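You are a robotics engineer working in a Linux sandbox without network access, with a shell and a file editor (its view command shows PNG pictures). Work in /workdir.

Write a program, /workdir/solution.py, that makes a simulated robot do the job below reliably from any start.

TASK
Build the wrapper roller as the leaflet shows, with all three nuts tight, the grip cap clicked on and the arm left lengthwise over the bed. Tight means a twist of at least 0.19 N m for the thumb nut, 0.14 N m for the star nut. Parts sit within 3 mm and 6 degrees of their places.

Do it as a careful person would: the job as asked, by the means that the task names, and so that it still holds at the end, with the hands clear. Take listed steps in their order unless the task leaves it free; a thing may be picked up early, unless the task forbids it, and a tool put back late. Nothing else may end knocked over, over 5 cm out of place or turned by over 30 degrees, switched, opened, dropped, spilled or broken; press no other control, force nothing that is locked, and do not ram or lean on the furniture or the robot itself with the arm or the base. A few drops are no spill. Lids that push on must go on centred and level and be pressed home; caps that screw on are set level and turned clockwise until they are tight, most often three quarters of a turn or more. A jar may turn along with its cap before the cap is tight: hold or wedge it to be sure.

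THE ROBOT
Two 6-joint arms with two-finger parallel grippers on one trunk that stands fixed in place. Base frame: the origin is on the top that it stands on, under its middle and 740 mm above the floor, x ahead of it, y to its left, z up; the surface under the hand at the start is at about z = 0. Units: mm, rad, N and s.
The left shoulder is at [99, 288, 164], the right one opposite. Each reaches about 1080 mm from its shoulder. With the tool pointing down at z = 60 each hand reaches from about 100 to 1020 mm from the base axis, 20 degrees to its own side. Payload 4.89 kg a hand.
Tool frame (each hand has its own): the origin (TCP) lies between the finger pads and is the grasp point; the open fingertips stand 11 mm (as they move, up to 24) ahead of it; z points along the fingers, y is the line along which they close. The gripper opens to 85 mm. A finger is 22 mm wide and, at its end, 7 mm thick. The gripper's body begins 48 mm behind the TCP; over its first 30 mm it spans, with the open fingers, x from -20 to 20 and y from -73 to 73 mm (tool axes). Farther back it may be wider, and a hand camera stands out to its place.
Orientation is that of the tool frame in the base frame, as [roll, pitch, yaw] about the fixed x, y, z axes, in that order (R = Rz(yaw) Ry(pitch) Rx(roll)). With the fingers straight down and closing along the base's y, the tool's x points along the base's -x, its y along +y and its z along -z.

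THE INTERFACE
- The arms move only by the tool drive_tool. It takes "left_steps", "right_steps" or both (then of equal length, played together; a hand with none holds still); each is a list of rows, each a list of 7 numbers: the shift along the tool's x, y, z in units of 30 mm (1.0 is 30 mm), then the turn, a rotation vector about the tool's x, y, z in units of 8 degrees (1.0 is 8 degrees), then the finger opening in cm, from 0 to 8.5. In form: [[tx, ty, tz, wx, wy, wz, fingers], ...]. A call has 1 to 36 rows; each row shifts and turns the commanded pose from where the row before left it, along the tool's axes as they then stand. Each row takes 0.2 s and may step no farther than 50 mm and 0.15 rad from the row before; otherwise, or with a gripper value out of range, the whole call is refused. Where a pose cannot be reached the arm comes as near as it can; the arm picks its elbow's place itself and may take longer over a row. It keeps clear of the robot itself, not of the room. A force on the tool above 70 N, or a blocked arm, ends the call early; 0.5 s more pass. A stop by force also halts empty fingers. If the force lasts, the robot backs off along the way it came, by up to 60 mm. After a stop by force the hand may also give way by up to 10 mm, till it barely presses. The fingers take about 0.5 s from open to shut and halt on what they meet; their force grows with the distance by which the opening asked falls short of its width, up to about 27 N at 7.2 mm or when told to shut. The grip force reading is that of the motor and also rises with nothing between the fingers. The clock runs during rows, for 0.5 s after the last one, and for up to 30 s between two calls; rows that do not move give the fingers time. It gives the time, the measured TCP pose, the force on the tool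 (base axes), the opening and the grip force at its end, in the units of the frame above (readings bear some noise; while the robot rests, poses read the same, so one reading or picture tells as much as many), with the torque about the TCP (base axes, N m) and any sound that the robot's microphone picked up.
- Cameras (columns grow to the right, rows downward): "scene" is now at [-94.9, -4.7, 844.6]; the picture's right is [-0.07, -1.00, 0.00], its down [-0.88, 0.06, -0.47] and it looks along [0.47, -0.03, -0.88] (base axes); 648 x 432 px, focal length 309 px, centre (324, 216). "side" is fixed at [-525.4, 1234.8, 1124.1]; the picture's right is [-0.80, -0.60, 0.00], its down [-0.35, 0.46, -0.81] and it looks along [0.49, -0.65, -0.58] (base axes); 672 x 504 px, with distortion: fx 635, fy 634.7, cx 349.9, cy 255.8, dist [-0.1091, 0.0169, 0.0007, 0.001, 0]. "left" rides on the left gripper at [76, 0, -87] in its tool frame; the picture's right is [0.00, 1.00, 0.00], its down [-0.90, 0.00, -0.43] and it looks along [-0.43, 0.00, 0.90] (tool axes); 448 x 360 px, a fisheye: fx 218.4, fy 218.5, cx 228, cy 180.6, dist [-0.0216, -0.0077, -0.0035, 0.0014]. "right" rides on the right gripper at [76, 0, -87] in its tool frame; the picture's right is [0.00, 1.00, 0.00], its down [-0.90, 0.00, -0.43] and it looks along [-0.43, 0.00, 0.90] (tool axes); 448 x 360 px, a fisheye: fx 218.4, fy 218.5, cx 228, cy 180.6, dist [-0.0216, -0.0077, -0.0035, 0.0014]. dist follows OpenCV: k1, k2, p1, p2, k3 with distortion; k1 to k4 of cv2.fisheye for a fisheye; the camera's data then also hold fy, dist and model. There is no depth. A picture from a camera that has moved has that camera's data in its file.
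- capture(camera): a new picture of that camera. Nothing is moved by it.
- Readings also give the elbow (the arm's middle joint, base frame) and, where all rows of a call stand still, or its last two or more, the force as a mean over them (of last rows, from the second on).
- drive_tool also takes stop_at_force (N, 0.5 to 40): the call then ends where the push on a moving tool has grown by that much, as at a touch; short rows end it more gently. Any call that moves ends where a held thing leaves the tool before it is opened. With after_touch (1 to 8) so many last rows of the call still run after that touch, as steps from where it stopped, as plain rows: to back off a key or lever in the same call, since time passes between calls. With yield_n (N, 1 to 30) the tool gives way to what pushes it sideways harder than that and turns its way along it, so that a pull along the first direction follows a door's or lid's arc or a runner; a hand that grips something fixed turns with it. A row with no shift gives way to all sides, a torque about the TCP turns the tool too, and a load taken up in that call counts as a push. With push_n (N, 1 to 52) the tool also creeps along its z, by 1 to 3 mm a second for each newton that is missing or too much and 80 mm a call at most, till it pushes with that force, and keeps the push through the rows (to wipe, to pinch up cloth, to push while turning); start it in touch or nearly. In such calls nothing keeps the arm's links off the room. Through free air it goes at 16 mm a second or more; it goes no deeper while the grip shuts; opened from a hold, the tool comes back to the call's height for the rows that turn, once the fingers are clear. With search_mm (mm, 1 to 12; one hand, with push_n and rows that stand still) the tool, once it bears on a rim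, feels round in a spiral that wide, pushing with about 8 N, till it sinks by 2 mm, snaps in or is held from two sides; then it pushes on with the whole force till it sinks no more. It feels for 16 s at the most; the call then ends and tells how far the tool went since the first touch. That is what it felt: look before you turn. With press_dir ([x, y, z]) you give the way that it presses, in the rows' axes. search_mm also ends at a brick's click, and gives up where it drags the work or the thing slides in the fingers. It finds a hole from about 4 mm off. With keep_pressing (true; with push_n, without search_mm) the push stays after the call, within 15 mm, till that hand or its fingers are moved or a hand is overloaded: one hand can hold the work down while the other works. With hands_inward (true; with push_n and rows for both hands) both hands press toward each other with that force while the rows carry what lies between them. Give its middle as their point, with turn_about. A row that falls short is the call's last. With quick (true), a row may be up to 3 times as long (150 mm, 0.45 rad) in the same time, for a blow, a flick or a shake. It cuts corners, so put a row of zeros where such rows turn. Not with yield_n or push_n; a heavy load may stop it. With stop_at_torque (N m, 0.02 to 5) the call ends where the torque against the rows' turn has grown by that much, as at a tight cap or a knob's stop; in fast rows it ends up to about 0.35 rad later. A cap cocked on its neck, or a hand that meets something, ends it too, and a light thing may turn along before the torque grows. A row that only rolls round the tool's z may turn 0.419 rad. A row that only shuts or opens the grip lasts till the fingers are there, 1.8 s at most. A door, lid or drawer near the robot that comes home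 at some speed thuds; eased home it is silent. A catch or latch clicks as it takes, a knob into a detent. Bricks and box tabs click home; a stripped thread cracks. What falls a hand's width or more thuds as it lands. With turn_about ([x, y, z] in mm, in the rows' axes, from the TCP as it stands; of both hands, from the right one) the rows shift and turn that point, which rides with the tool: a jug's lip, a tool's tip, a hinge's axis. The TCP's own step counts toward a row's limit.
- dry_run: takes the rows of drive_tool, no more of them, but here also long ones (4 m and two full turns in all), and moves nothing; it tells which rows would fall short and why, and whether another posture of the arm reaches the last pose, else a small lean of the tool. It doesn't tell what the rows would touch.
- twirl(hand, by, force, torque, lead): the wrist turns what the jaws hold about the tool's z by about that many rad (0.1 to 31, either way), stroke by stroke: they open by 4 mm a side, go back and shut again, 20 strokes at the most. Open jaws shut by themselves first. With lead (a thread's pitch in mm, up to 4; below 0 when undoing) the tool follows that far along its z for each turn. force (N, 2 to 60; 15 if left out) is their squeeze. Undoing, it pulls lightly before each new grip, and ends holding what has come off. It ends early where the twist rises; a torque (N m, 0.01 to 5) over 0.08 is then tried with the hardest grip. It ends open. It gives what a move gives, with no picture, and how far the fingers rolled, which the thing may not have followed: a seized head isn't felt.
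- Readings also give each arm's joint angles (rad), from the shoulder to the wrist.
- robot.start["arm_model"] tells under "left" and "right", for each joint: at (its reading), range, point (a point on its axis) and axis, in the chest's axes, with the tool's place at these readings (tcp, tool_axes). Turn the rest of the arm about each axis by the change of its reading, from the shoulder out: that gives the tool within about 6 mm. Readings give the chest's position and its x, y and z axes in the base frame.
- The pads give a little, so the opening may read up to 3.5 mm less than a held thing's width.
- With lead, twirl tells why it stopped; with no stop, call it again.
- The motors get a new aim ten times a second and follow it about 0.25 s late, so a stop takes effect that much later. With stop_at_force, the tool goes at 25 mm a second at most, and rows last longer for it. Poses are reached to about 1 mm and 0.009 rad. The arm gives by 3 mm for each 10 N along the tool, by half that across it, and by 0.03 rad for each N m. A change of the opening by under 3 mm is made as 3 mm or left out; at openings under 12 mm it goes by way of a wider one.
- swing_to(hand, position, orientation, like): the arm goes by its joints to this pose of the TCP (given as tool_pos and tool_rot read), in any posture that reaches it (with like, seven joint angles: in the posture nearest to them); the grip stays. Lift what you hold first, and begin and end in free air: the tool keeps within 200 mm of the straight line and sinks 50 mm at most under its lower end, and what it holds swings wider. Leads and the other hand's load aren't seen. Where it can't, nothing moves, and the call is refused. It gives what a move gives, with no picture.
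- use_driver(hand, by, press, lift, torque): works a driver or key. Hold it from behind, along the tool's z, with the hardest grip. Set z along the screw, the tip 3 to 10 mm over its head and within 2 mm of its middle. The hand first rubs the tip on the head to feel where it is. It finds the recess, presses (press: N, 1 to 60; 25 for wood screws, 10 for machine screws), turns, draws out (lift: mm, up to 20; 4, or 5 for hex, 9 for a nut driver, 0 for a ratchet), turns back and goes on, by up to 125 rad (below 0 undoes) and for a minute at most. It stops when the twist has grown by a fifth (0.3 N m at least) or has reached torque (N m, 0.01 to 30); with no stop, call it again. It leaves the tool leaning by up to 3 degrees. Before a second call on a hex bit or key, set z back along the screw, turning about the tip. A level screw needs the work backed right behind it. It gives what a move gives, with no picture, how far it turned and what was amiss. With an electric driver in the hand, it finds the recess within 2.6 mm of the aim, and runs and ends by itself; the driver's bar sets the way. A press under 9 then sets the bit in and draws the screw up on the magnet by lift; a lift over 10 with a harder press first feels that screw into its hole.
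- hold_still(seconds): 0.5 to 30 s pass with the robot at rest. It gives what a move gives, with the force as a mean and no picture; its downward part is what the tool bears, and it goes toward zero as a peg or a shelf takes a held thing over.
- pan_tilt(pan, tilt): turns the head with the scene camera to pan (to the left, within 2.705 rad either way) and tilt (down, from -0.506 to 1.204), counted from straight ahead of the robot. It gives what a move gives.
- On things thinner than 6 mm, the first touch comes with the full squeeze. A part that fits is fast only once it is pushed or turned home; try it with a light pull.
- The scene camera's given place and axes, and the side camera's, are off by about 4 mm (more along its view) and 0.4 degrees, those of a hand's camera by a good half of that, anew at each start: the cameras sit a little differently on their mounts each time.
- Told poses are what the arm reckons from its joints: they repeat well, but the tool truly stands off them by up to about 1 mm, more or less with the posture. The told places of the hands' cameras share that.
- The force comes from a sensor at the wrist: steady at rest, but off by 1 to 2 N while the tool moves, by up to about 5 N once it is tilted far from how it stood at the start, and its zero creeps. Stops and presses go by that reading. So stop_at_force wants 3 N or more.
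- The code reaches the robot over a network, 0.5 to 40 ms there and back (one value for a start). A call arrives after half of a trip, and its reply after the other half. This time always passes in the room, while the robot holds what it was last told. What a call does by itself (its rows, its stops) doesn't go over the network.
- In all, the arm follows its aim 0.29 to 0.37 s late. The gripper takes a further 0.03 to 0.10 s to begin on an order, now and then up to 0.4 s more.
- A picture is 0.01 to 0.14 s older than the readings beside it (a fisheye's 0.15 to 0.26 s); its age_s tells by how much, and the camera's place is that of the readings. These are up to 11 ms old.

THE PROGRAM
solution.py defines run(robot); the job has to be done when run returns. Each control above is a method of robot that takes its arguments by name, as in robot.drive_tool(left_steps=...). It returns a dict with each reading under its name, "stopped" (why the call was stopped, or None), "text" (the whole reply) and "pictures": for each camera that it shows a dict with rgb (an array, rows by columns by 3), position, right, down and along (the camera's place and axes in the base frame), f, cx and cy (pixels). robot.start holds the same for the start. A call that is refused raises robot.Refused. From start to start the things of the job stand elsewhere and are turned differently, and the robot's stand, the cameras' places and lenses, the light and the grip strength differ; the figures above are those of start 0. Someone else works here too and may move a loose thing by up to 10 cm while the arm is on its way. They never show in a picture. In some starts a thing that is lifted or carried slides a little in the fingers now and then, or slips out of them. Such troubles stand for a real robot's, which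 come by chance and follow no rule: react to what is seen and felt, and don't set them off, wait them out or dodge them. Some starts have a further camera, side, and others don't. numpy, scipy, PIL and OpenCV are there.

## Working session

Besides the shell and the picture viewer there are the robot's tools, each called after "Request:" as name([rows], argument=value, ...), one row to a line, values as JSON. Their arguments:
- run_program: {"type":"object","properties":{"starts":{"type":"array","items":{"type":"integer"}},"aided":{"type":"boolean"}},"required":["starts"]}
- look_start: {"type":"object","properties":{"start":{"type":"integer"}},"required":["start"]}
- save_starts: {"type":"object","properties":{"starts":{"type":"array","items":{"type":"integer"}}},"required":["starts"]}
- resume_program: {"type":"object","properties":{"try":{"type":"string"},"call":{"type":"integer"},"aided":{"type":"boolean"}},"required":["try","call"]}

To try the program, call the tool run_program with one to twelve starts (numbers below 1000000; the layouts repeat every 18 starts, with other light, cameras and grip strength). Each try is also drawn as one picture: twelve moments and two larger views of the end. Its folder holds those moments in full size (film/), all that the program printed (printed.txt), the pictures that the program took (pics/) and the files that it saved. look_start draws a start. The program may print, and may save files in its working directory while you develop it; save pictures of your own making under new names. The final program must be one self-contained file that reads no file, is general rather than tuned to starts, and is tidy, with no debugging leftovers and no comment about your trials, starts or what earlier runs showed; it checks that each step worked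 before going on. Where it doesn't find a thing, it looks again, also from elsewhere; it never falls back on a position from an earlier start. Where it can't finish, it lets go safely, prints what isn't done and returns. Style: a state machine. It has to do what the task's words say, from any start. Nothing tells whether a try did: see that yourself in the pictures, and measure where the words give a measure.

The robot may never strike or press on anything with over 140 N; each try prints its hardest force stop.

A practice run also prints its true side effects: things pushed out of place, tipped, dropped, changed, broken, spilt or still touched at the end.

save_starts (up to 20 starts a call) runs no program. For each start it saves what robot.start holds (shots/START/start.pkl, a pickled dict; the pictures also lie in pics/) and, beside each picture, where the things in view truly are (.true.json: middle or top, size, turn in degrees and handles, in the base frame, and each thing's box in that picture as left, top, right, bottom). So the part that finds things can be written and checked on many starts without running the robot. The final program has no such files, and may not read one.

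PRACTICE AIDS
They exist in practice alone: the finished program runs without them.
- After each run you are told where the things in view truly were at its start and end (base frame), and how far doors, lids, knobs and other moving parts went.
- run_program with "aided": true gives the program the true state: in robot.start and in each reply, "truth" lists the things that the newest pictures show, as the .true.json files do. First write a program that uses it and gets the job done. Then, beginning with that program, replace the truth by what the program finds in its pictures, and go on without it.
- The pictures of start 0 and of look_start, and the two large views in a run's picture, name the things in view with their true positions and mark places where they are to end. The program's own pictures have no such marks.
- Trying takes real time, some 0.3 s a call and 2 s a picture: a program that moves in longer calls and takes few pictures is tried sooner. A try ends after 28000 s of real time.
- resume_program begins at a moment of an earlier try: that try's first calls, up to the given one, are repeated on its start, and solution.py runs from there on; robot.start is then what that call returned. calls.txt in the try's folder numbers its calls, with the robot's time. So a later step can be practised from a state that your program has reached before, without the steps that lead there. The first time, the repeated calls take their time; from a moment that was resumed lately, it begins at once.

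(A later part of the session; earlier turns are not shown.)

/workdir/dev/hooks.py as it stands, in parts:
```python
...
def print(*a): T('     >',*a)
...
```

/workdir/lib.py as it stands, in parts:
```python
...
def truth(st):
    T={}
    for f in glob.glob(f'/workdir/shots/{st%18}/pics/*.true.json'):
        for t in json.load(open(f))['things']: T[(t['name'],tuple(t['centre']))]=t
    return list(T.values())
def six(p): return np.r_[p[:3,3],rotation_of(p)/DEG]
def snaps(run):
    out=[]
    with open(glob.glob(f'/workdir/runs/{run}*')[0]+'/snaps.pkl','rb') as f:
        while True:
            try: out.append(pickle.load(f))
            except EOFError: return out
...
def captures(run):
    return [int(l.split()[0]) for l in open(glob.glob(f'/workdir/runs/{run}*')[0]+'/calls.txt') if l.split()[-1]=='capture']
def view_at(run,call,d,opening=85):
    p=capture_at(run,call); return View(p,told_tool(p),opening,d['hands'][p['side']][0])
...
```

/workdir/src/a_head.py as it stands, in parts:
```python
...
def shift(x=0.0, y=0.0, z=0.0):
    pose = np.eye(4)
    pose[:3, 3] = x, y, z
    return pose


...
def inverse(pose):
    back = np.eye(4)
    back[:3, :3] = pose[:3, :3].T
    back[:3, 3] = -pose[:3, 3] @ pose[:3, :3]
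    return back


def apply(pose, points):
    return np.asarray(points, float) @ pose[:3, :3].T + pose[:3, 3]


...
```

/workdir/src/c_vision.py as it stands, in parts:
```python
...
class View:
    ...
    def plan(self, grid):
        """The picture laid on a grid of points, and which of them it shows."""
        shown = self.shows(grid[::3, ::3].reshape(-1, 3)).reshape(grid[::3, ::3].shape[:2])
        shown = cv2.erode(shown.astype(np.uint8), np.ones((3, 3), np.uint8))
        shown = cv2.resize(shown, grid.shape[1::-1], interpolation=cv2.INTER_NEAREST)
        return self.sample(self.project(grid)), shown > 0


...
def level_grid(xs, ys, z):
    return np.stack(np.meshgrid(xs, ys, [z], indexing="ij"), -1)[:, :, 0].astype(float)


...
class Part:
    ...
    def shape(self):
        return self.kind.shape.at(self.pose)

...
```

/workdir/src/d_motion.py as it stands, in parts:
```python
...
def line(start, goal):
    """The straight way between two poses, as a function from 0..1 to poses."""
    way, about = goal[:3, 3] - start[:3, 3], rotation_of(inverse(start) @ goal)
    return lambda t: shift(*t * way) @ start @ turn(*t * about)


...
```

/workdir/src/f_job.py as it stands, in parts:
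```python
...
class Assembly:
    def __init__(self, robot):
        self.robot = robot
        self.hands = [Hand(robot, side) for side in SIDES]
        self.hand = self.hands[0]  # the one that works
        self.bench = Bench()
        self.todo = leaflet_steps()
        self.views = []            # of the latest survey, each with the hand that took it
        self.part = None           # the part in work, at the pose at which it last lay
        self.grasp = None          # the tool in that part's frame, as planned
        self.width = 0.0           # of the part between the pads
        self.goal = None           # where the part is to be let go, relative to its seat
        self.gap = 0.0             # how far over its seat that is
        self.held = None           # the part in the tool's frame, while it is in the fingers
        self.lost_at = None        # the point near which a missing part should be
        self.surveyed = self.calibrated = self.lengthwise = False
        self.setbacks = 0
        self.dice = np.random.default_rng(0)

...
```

```bash
cd /workdir && tail -22 runs/031_start21/trace.txt | cut -c1-330; cat runs/031_start21/printed.txt | cut -c1-300; sed -n '598,612p' runs/031_start21/calls.txt | cut -c1-200
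```

```text
612   946   !! Setback the left arm did not get there (stopped in row 3 (left hand): the arm was blocked (hand on something outside); the commanded pose is now the measured one)
612   946 RECOVER
613   947    l drive 3  [528.2, 494.6, 98.9] F [-2.4, -1.39, 1.48] M [0.16, -0.4, -0.08] w 59.7  {'hardest press of base, trunk or arm so far': '65 N'}
615   949    l drive 8  [527.3, 498.6, 109.6] F [-1.6, -1.3, 1.4] M [0.14, -0.3, -0.11] w 59.7 row 4: the arm was blocked (hand on something outside) [cmd=meas] {'the left wrist leant on something, up to 46 N': '', 'hardest press of base, trunk or arm so far': '65 N'}
615   949   !! Setback the left arm did not get there (stopped in row 4 (left hand): the arm was blocked (hand on something outside); the commanded pose is now the measured one)
615   949 RECOVER
616   950    l drive 3  [527.2, 498.6, 109.5] F [-1.88, -1.33, 1.56] M [0.13, -0.33, -0.09] w 65.7  {'hardest press of base, trunk or arm so far': '65 N'}
618   952    l drive 8  [538.1, 501.6, 119.5] F [-2.6, -1.0, 1.3] M [0.11, -0.36, -0.04] w 65.7 row 4: the arm was blocked (hand on something outside) [cmd=meas] {'the left wrist leant on something, up to 64 N': '', 'hardest press of base, trunk or arm so far': '65 N'}
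618   952   !! Setback the left arm did not get there (stopped in row 4 (left hand): the arm was blocked (hand on something outside); the commanded pose is now the measured one)
618   952 RECOVER
619   953    l drive 3  [537.9, 501.5, 119.6] F [-2.45, -0.85, 1.52] M [0.13, -0.42, -0.04] w 71.7  {'the left wrist leant on something, up to 9 N': '', 'hardest press of base, trunk or arm so far': '65 N'}
621   954    l drive 8  [537.4, 500.9, 121.8] F [-1.9, -1.2, 1.7] M [0.14, -0.37, -0.1] w 71.7 row 2: the arm was blocked (hand on something outside) [cmd=meas] {'the left wrist leant on something, up to 48 N': '', 'hardest press of base, trunk or arm so far': '65 N'}
621   954   !! Setback the left arm did not get there (stopped in row 2 (left hand): the arm was blocked (hand on something outside); the commanded pose is now the measured one)
621   954 RECOVER
622   955    l drive 3  [537.3, 500.9, 121.7] F [-2.0, -1.19, 1.43] M [0.13, -0.35, -0.1] w 77.7  {'the left wrist leant on something, up to 8 N': '', 'hardest press of base, trunk or arm so far': '65 N'}
624   956    l drive 8  [536.8, 500.7, 123.4] F [-2.2, -1.6, 1.0] M [0.14, -0.29, -0.13] w 77.7 row 2: the arm was blocked (hand on something outside) [cmd=meas] {'the left wrist leant on something, up to 54 N': '', 'hardest press of base, trunk or arm so far': '65 N'}
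624   956   !! Setback the left arm did not get there (stopped in row 2 (left hand): the arm was blocked (hand on something outside); the commanded pose is now the measured one)
624   956 RECOVER
625   958    l drive 3  [536.8, 500.7, 123.3] F [-2.59, -1.46, 1.02] M [0.15, -0.39, -0.09] w 83.7  {'the left wrist leant on something, up to 14 N': '', 'hardest press of base, trunk or arm so far': '65 N'}
627   959    l drive 8  [536.0, 500.5, 125.2] F [-2.1, -1.2, 0.9] M [0.11, -0.28, -0.1] w 83.7 row 2: the arm was blocked (hand on something outside) [cmd=meas] {'the left wrist leant on something, up to 54 N': '', 'hardest press of base, trunk or arm so far': '65 N'}
627   959   !! Setback the left arm did not get there (stopped in row 2 (left hand): the arm was blocked (hand on something outside); the commanded pose is now the measured one)
627   959 RECOVER
thumb nut 70 60 at [ 230. -135.] calls 139 161 setbacks 1 CARRY [(array([ 226., -239.,    7.]), array([-0.05, -0.07,  1.  ]), [([226.0, -239.0, 8.0], [27.0, 27.0, 15.0], 129.0)])]
star nut 70 60 at [ 230. -135.] calls 181 287 setbacks 2 CARRY [(array([ 266., -312.,   10.]), array([ 0.  , -0.11, -0.99]), [])]
no drop pose
cap 70 60 at [245. 390.] calls 308 434 setbacks 2 CARRY [(array([240., 393.,   7.]), array([-0.01,  0.02, -1.  ]), [([240.0, 393.0, 8.0], [24.0, 24.0, 15.0], -179.0)])]
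no drop pose
collar 70 30 at [230. 315.] calls 456 497 setbacks 1 CARRY [(array([191., 295.,   4.]), array([ 0.06, -0.  ,  1.  ]), [([191.0, 295.0, 4.0], [32.0, 32.0, 8.0], 83.0)])]
bearing block 60 40 at [245. 135.] calls 521 558 setbacks 1 CARRY [(array([229.,  97.,   8.]), array([ 1.  , -0.02,  0.05]), [([229.0, 97.0, 7.0], [14.0, 22.0, 27.0], 17.0)])]
grip 40 40 at [470. 465.] calls 577 627 setbacks 9 STOP [(array([434., 436.,  15.]), array([ 1.  , -0.  ,  0.02]), [([434.0, 436.0, 15.0], [32.0, 32.0, 75.0], 140.0)])]
calls 627 time 958.7 todo 1
598 922.2 s capture
599 924.3 s drive_tool
600 924.3 s dry_run
601 930.8 s drive_tool
602 933.0 s drive_tool
603 935.8 s drive_tool
604 937.3 s drive_tool
605 937.3 s dry_run
606 939.9 s drive_tool
607 941.1 s drive_tool
608 941.1 s dry_run
609 942.3 s drive_tool
610 943.8 s drive_tool
611 943.8 s dry_run
612 945.5 s drive_tool
```

View /workdir/runs/031_start21/film.png

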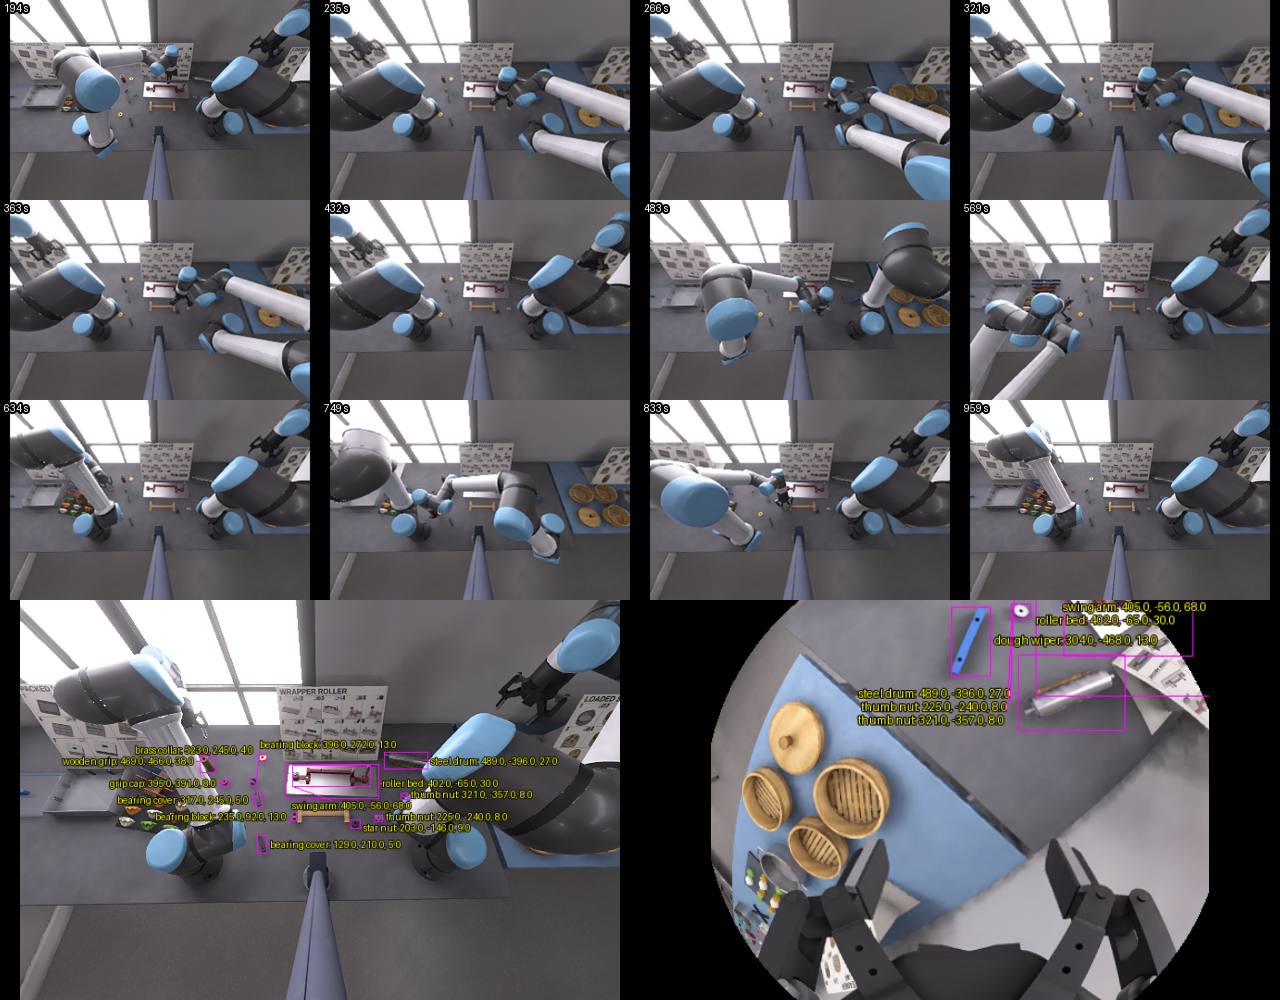

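```bash
cd /workdir && cat lib.py | head -40; python3 - <<'E'
import glob,json,numpy as np
for s in range(18):
    P={}
    for f in glob.glob(f'shots/{s}/**/*.true.json',recursive=True):
        d=json.load(open(f)); th=d.get('things',d) if isinstance(d,dict) else d
        for t in th: P[(t['name'],tuple(np.round(t.get('centre',t.get('top',[0,0,0])))))]=t
    xy=np.array([k[1] for k in P])
    bed=[k[1] for k in P if 'bed' in k[0]]
    print(s,len(P),'x',xy[:,0].min(),xy[:,0].max(),'y',xy[:,1].min(),xy[:,1].max(),'bed',[int(b) for b in bed[0]] if bed else None, [k[0] for k in P if k[1][1] in (xy[:,1].min(),xy[:,1].max())])
E
```

```text
import glob,pickle,json,time,sys
exec('\n'.join(open(f).read() for f in sorted(glob.glob('/workdir/src/?_*.py'))))
np.set_printoptions(suppress=True, precision=2, linewidth=200)
NAME={'swing arm':'swing arm','collar':'brass collar','star nut':'star nut','bearing block':'bearing block','wiper':'dough wiper','drum':'steel drum','cover':'bearing cover','thumb nut':'thumb nut','grip':'wooden grip','cap':'grip cap'}
def truth(st):
    T={}
    for f in glob.glob(f'/workdir/shots/{st%18}/pics/*.true.json'):
        for t in json.load(open(f))['things']: T[(t['name'],tuple(t['centre']))]=t
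    return list(T.values())
def six(p): return np.r_[p[:3,3],rotation_of(p)/DEG]
def snaps(run):
    out=[]
    with open(glob.glob(f'/workdir/runs/{run}*')[0]+'/snaps.pkl','rb') as f:
        while True:
            try: out.append(pickle.load(f))
            except EOFError: return out
def picture(run,n):
    f=glob.glob(f'/workdir/runs/{run}*/pics/{n:03d}_*.png')[0]
    d=json.load(open(f[:-4]+'.json')); d['rgb']=cv2.imread(f)[:,:,::-1].copy(); return d
def told_tool(p):
    t=np.eye(4); t[:3,:3]=Rotation.from_matrix(np.array([p[k] for k in('right','down','along')],float).T).as_matrix(); t[:3,3]=p['position']
    return t@inverse(MOUNT)
def capture_at(run,call):
    run=glob.glob(f'/workdir/runs/{run}*')[0]
    fs=sorted((f for f in glob.glob(run+'/pics/*.png') if 'left' in f.split('/')[-1] or 'right' in f.split('/')[-1]),key=lambda f:int(f.split('/')[-1].split('_')[0]))
    caps=[int(l.split()[0]) for l in open(run+'/calls.txt') if l.split()[-1]=='capture']
    f=dict(zip(caps[::-1],fs[::-1]))[call]
    d=json.load(open(f[:-4]+'.json')); d['rgb']=cv2.imread(f)[:,:,::-1].copy(); d['side']=int('right' in f.split('/')[-1]); return d
def captures(run):
    return [int(l.split()[0]) for l in open(glob.glob(f'/workdir/runs/{run}*')[0]+'/calls.txt') if l.split()[-1]=='capture']
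def view_at(run,call,d,opening=85):
    p=capture_at(run,call); return View(p,told_tool(p),opening,d['hands'][p['side']][0])
def overlay(view,shape,pose,region=None,size=160,least=40,text=''):
    pts=outline(view,shape,pose,region,density=0.8)[0]
    if len(pts)<3: pts=shape.at(pose).points()
    px=view.project(pts); c=(px.min(0)+px.max(0))/2; h=min(max(np.ptp(px,axis=0).max()/2*1.25,least),220); k=size/h
    M=np.array([[k,0,size-k*c[0]],[0,k,size-k*c[1]]])
    im=cv2.warpAffine(view.picture['rgb'][:,:,::-1],M,(2*size,2*size),flags=cv2.INTER_CUBIC)
    for p in px@M[:,:2].T+M[:,2]: cv2.circle(im,(int(p[0]*8),int(p[1]*8)),4,(0,255,0),-1,cv2.LINE_AA,3)
    cv2.putText(im,text,(4,16),0,0.5,(0,255,255),1)
0 16 x 183.0 549.0 y -455.0 466.0 bed [408, 29, 30] ['bearing cover', 'dough wiper']
1 16 x 82.0 493.0 y -603.0 348.0 bed [365, -122, 30] ['wooden grip', 'star nut']
2 16 x 135.0 644.0 y -419.0 489.0 bed [419, 27, 30] ['bearing cover', 'dough wiper']
3 16 x 129.0 523.0 y -468.0 397.0 bed [402, -65, 30] ['dough wiper', 'grip cap']
4 16 x 117.0 569.0 y -394.0 571.0 bed [365, 76, 30] ['brass collar', 'star nut']
5 16 x 164.0 599.0 y -424.0 430.0 bed [411, -18, 30] ['wooden grip', 'star nut']
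6 16 x 43.0 583.0 y -438.0 404.0 bed [365, -10, 30] ['brass collar', 'star nut']
7 16 x 184.0 548.0 y -531.0 418.0 bed [415, -60, 30] ['brass collar', 'star nut']
8 16 x 186.0 566.0 y -481.0 419.0 bed [410, -49, 30] ['brass collar', 'star nut']
9 16 x 161.0 534.0 y -444.0 444.0 bed [422, -13, 30] ['bearing cover', 'star nut']
10 16 x 206.0 552.0 y -384.0 498.0 bed [414, 46, 30] ['bearing block', 'dough wiper']
11 16 x 119.0 646.0 y -652.0 202.0 bed [424, -254, 30] ['wooden grip', 'star nut']
12 16 x 59.0 507.0 y -477.0 390.0 bed [366, -92, 30] ['brass collar', 'steel drum']
13 16 x 248.0 626.0 y -415.0 429.0 bed [406, -55, 30] ['bearing cover', 'star nut']
14 16 x 22.0 474.0 y -508.0 420.0 bed [302, -53, 30] ['brass collar', 'star nut']
15 16 x 60.0 563.0 y -691.0 168.0 bed [400, -270, 30] ['star nut', 'grip cap']
16 16 x 46.0 522.0 y -422.0 410.0 bed [401, -59, 30] ['bearing cover', 'star nut']
17 16 x 102.0 547.0 y -454.0 510.0 bed [413, 34, 30] ['wooden grip', 'star nut']
```

```bash
cd /workdir && python3 - <<'E'
import glob,cv2,numpy as np
ims=[]
for s in (0,1,2,3,4,5):
    f=glob.glob(f'shots/{s}/**/*scene.png',recursive=True)[0]
    ims.append(cv2.imread(f))
    print(f,ims[-1].shape)
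ims=[cv2.resize(i,(648,432)) for i in ims]
cv2.imwrite('v/a.png',np.vstack([np.hstack(ims[i:i+2]) for i in (0,2,4)]))
E
```

```text
shots/0/pics/000_scene.png (432, 648, 3)
shots/1/pics/000_scene.png (432, 648, 3)
shots/2/pics/000_scene.png (432, 648, 3)
shots/3/pics/000_scene.png (432, 648, 3)
shots/4/pics/000_scene.png (432, 648, 3)
shots/5/pics/000_scene.png (432, 648, 3)
```

View /workdir/v/a.png

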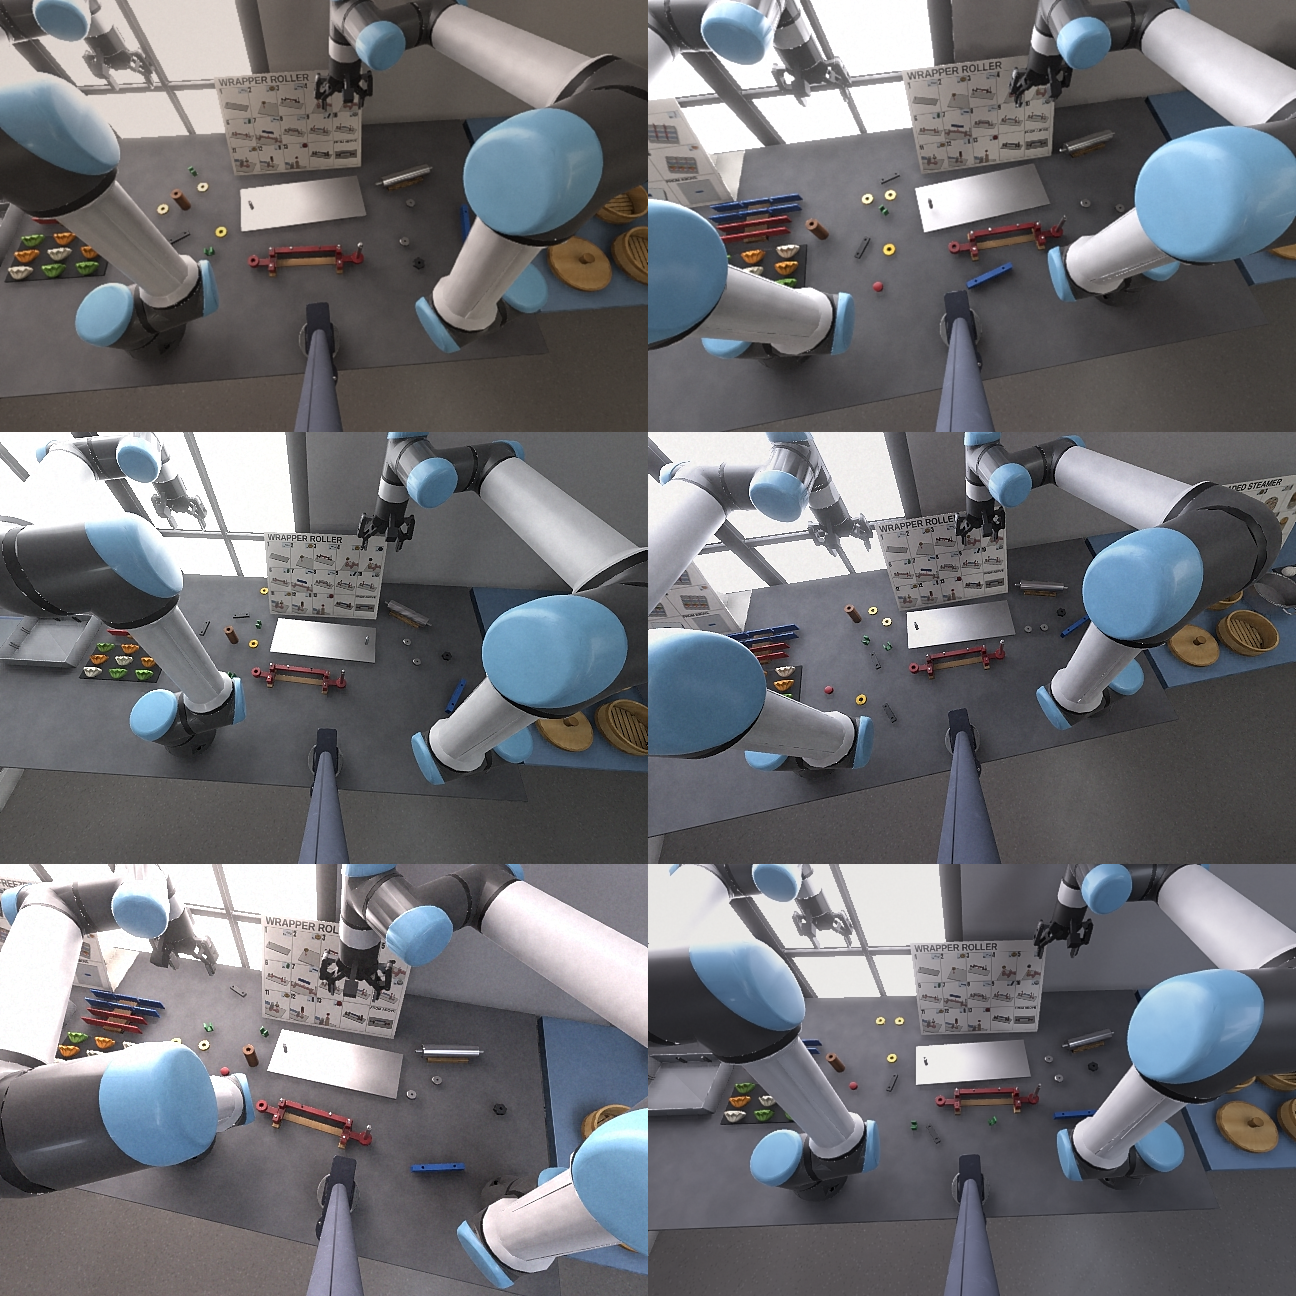

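```bash
cd /workdir && cat dryplan.py; sed -n 40,60p lib.py; ls runs | tr '\n' ' '
```

```text
# offline check of the planner on the true layouts
from lib import *
class Fake:
    class Refused(Exception): pass
    def __init__(s,st): s.start=pickle.load(open(f'shots/{st}/start.pkl','rb'))
    def dry_run(s,**k): return dict(text='every row is in reach')
def fake_follow(self,legs,speed=1): self.pose=legs[-1](1)
Hand.follow=fake_follow; Hand.look=lambda s:1
def setup(st):
    T=truth(st); job=Assembly(Fake(st)); b=job.bench
    t=[t for t in T if t['name']=='roller bed'][0]; b.bed=place(*t['centre'][:2],0,t['yaw']*DEG)@shift(-155); b.leaflet=place(t['centre'][0]+105,t['centre'][1]+10)
    for k in KINDS.values():
        for t in T:
            if t['name']==NAME[k.name]: b.loose.append(Part(k,place(*t['centre'][:2],0,(t['yaw']+90*(k.name=='drum'))*DEG)@k.first_rest()@shift(*((-146,-3,0) if k.name=='swing arm' else (0,0,0)))))
    for h in job.hands: h.pose=h.rest(45*DEG)
    return job
def one(job,out):
    b=job.bench; job.find()
    try:
        while job.plan() is State.PLAN: pass
        h=job.hand; h.pose=b.seat(job.step)@job.goal@job.grasp; h.opening=job.width+8; h.draw_back((60,32,16),b.room(job.part))
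        lean=round(tilt_of(job.grasp@DOWN)/DEG)
        out.append(h.side[0]+(str(lean) if lean else '')+(f'g{job.gap:.0f}' if job.gap else ''))
        if abs(job.other(h).posture(job.other(h).pose)[0])/DEG//1 not in(44,45): out[-1]+='*'
        if job.step.aside: job.part.pose=b.seat(job.todo.pop(0))@job.goal; job.part.score=2; out[-1]+='>'; return None
        if job.part.kind.stand: b.stands[job.part.kind.name]=Shape(job.part.kind.stand).at(job.part.pose)
        return True
    except Setback as e:
        out.append('X('+job.step.name+':'+str(e)[:12]+')')
        if job.step.aside: job.todo.pop(0)
        return False
def advance(job):
    b=job.bench; b.loose.remove(job.part)
    if job.step.kind is ARM: b.arm=b.seat(job.step)
    b.fitted.append(job.todo.pop(0))
if __name__=='__main__':
  for st in map(int,sys.argv[1:]):
    job=setup(st); t0=time.time(); out=[]; arm,=job.bench.all_loose(ARM)
    for hand in job.hands[::-1]:
        spots={fork:apply(arm.pose,(fork,0,FORK_TOP)) for fork in FORKS}; n=''
        for fork in sorted(FORKS,key=lambda fork:abs(np.hypot(*(spots[fork]-hand.shoulder)[:2])-450)):
            job.use(hand,spots[fork]); k=len(list(job.look_at(spots[fork],((-135,0,80),(-90,20,170),(-45,0,80),(45,0,80),(90,-15,150),(135,0,80))))); n+='io'[fork>100]+str(k)
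            if k>=4: break
        out.append(n)
    while job.todo:
        if one(job,out) is not None: advance(job)
    print(st,*out,round(time.time()-t0),flush=True)
    cv2.putText(im,text,(4,16),0,0.5,(0,255,255),1)
    return im
def sheet(ims,n=4):
    ims=list(ims)
    while len(ims)%n: ims.append(ims[0]*0)
    cv2.imwrite('/workdir/v/a.png',np.vstack([np.hstack(ims[i:i+n]) for i in range(0,len(ims),n)]))
002_start0 003_start0 004_start0 005_start0 006_start0 006_start1 006_start11 006_start14 006_start2 006_start4 007_start0 008_start0 009_start0 010_start0 011_start0 012_start0 013_start0 014_start0 015_start0 016_start0 017_start0 018_start0 019_start0 020_start0 021_start0 022_start0 023_start0 024_start0 025_start0 026_start0 027_start0 028_start0 029_start19 029_start20 029_start21 029_start22 029_start23 029_start24 030_start21 031_start21 
```

```bash
cd /workdir && cat > neigh.py <<'E'
from lib import *
ims=[]
for run in ('029_start19','029_start20','029_start21','029_start22','029_start23','029_start24'):
    d=[d for d in snaps(run) if d['leaflet'] is not None and d['job'].get('calibrated')][0]
    L=d['leaflet']; st=int(run[-2:])
    P=np.array([apply(inverse(L),t['centre']) for t in truth(st)])
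    print(run,six(L),'bed',six(inverse(L)@d['bed']@shift(155)),'parts',P.min(0),P.max(0))
    caps=captures(run)[:12]
    grid=apply(L,level_grid(np.arange(250,-650,-2),np.arange(1000,-1000,-2),0))
    tot=np.zeros(grid.shape); best=np.full(grid.shape[:2],1e9)
    for c in caps:
        v=view_at(run,c,d); im,shown=v.plan(grid); dist=np.linalg.norm(grid[...,:2]-v.eye[:2],axis=2)+1e6*~shown
        m=dist<best; tot[m]=im[m]; best[m]=dist[m]
    im=np.ascontiguousarray(tot[:,:,::-1].clip(0,255).astype(np.uint8))
    for y in range(-900,1000,100): cv2.line(im,((1000-y)//2,0),((1000-y)//2,8),(0,255,255)); cv2.putText(im,str(y),((1000-y)//2-12,20),0,.35,(0,255,255))
    for x in range(-600,250,100): cv2.putText(im,str(x),(0,(250-x)//2+4),0,.35,(0,255,255))
    ims.append(im)
cv2.imwrite('v/a.png',np.vstack([ims[0],ims[2],ims[3]]))
E
python3 neigh.py
```

```text
029_start19 [ 475. -164.    0.    0.    0.    0.] bed [-111.17   39.53   -0.03    0.      0.    -85.94] parts [-393. -439.    4.] [ 18. 512.  61.]
029_start20 [527.  36.   0.   0.   0.   0.] bed [-108.21  -11.77    0.16    0.      0.     86.56] parts [-392. -455.    4.] [117. 453.  61.]
029_start21 [503. -60.   0.   0.   0.   0.] bed [-100.13   -3.36   -0.27    0.      0.    -93.02] parts [-374. -408.    4.] [ 20. 457.  61.]Traceback (most recent call last):
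  File "/workdir/neigh.py", line 4, in <module>
    d=[d for d in snaps(run) if d['leaflet'] is not None and d['job'].get('calibrated')][0]
      ~~~~~~~~~~~~~~~~~~~~~~~~~~~~~~~~~~~~~~~~~~~~~~~~~~~~~~~~~~~~~~~~~~~~~~~~~~~~~~~~~~^^^
IndexError: list index out of range
```

View /workdir/v/a.png

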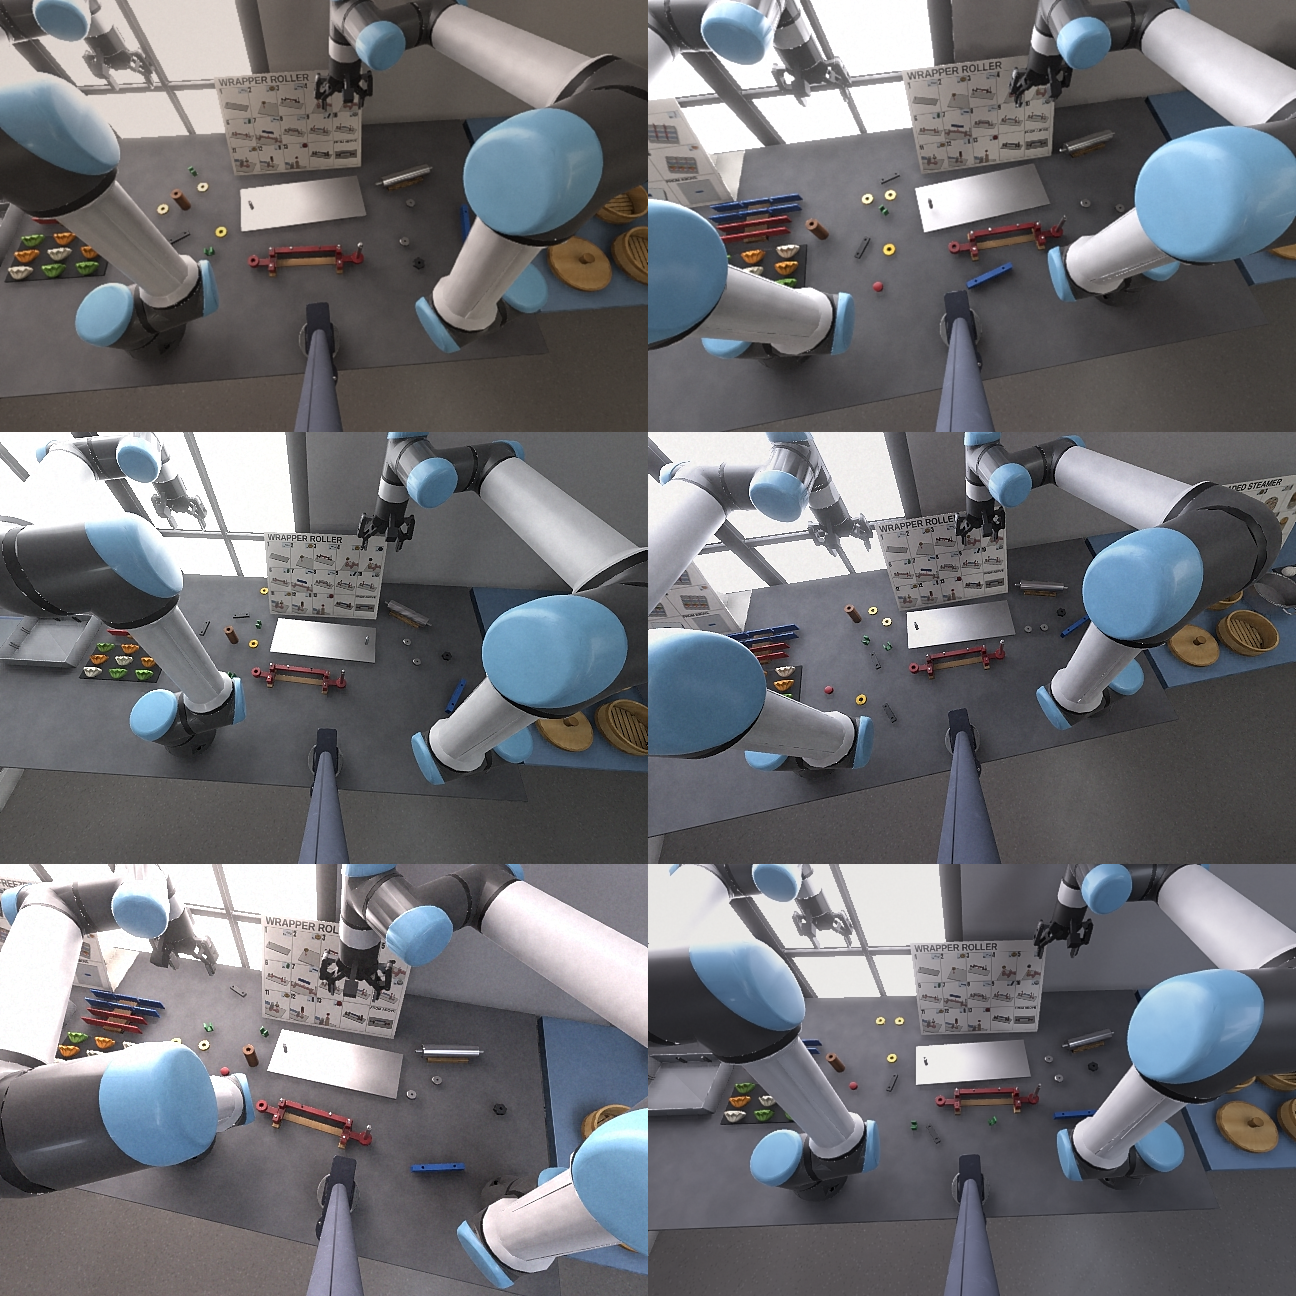

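```bash
cd /workdir && sed -i "s/ and d\['job'\].get('calibrated')\]\[0\]/][-1]/" neigh.py && python3 neigh.py
```

```text
029_start19 [ 475. -164.    0.    0.    0.    0.] bed [-109.22   42.61   -0.2     0.      0.    -85.65] parts [-393. -439.    4.] [ 18. 512.  61.]
029_start20 [527.  36.   0.   0.   0.   0.] bed [-108.64   -8.14    0.16    0.      0.     86.82] parts [-392. -455.    4.] [117. 453.  61.]
029_start21 [503. -60.   0.   0.   0.   0.] bed [-100.73   -4.04   -0.51    0.      0.    -92.87] parts [-374. -408.    4.] [ 20. 457.  61.]
029_start22 [481. 126.   0.   0.   0.   1.] bed [-118.25  -46.44    0.08    0.      0.    -92.77] parts [-370.23 -516.99    4.  ] [ 93.64 447.52  61.  ]
029_start23 [531. -48.   0.   0.   0.   0.] bed [-119.48   30.25   -0.16    0.      0.    -87.49] parts [-367. -376.    4.] [ 68. 478.  61.]
029_start24 [479. -18.   0.   0.   0.  -2.] bed [-114.5     3.69    0.42   -0.     -0.    -87.93] parts [-431.72 -425.57    4.  ] [ 89.66 416.02  61.  ]
```

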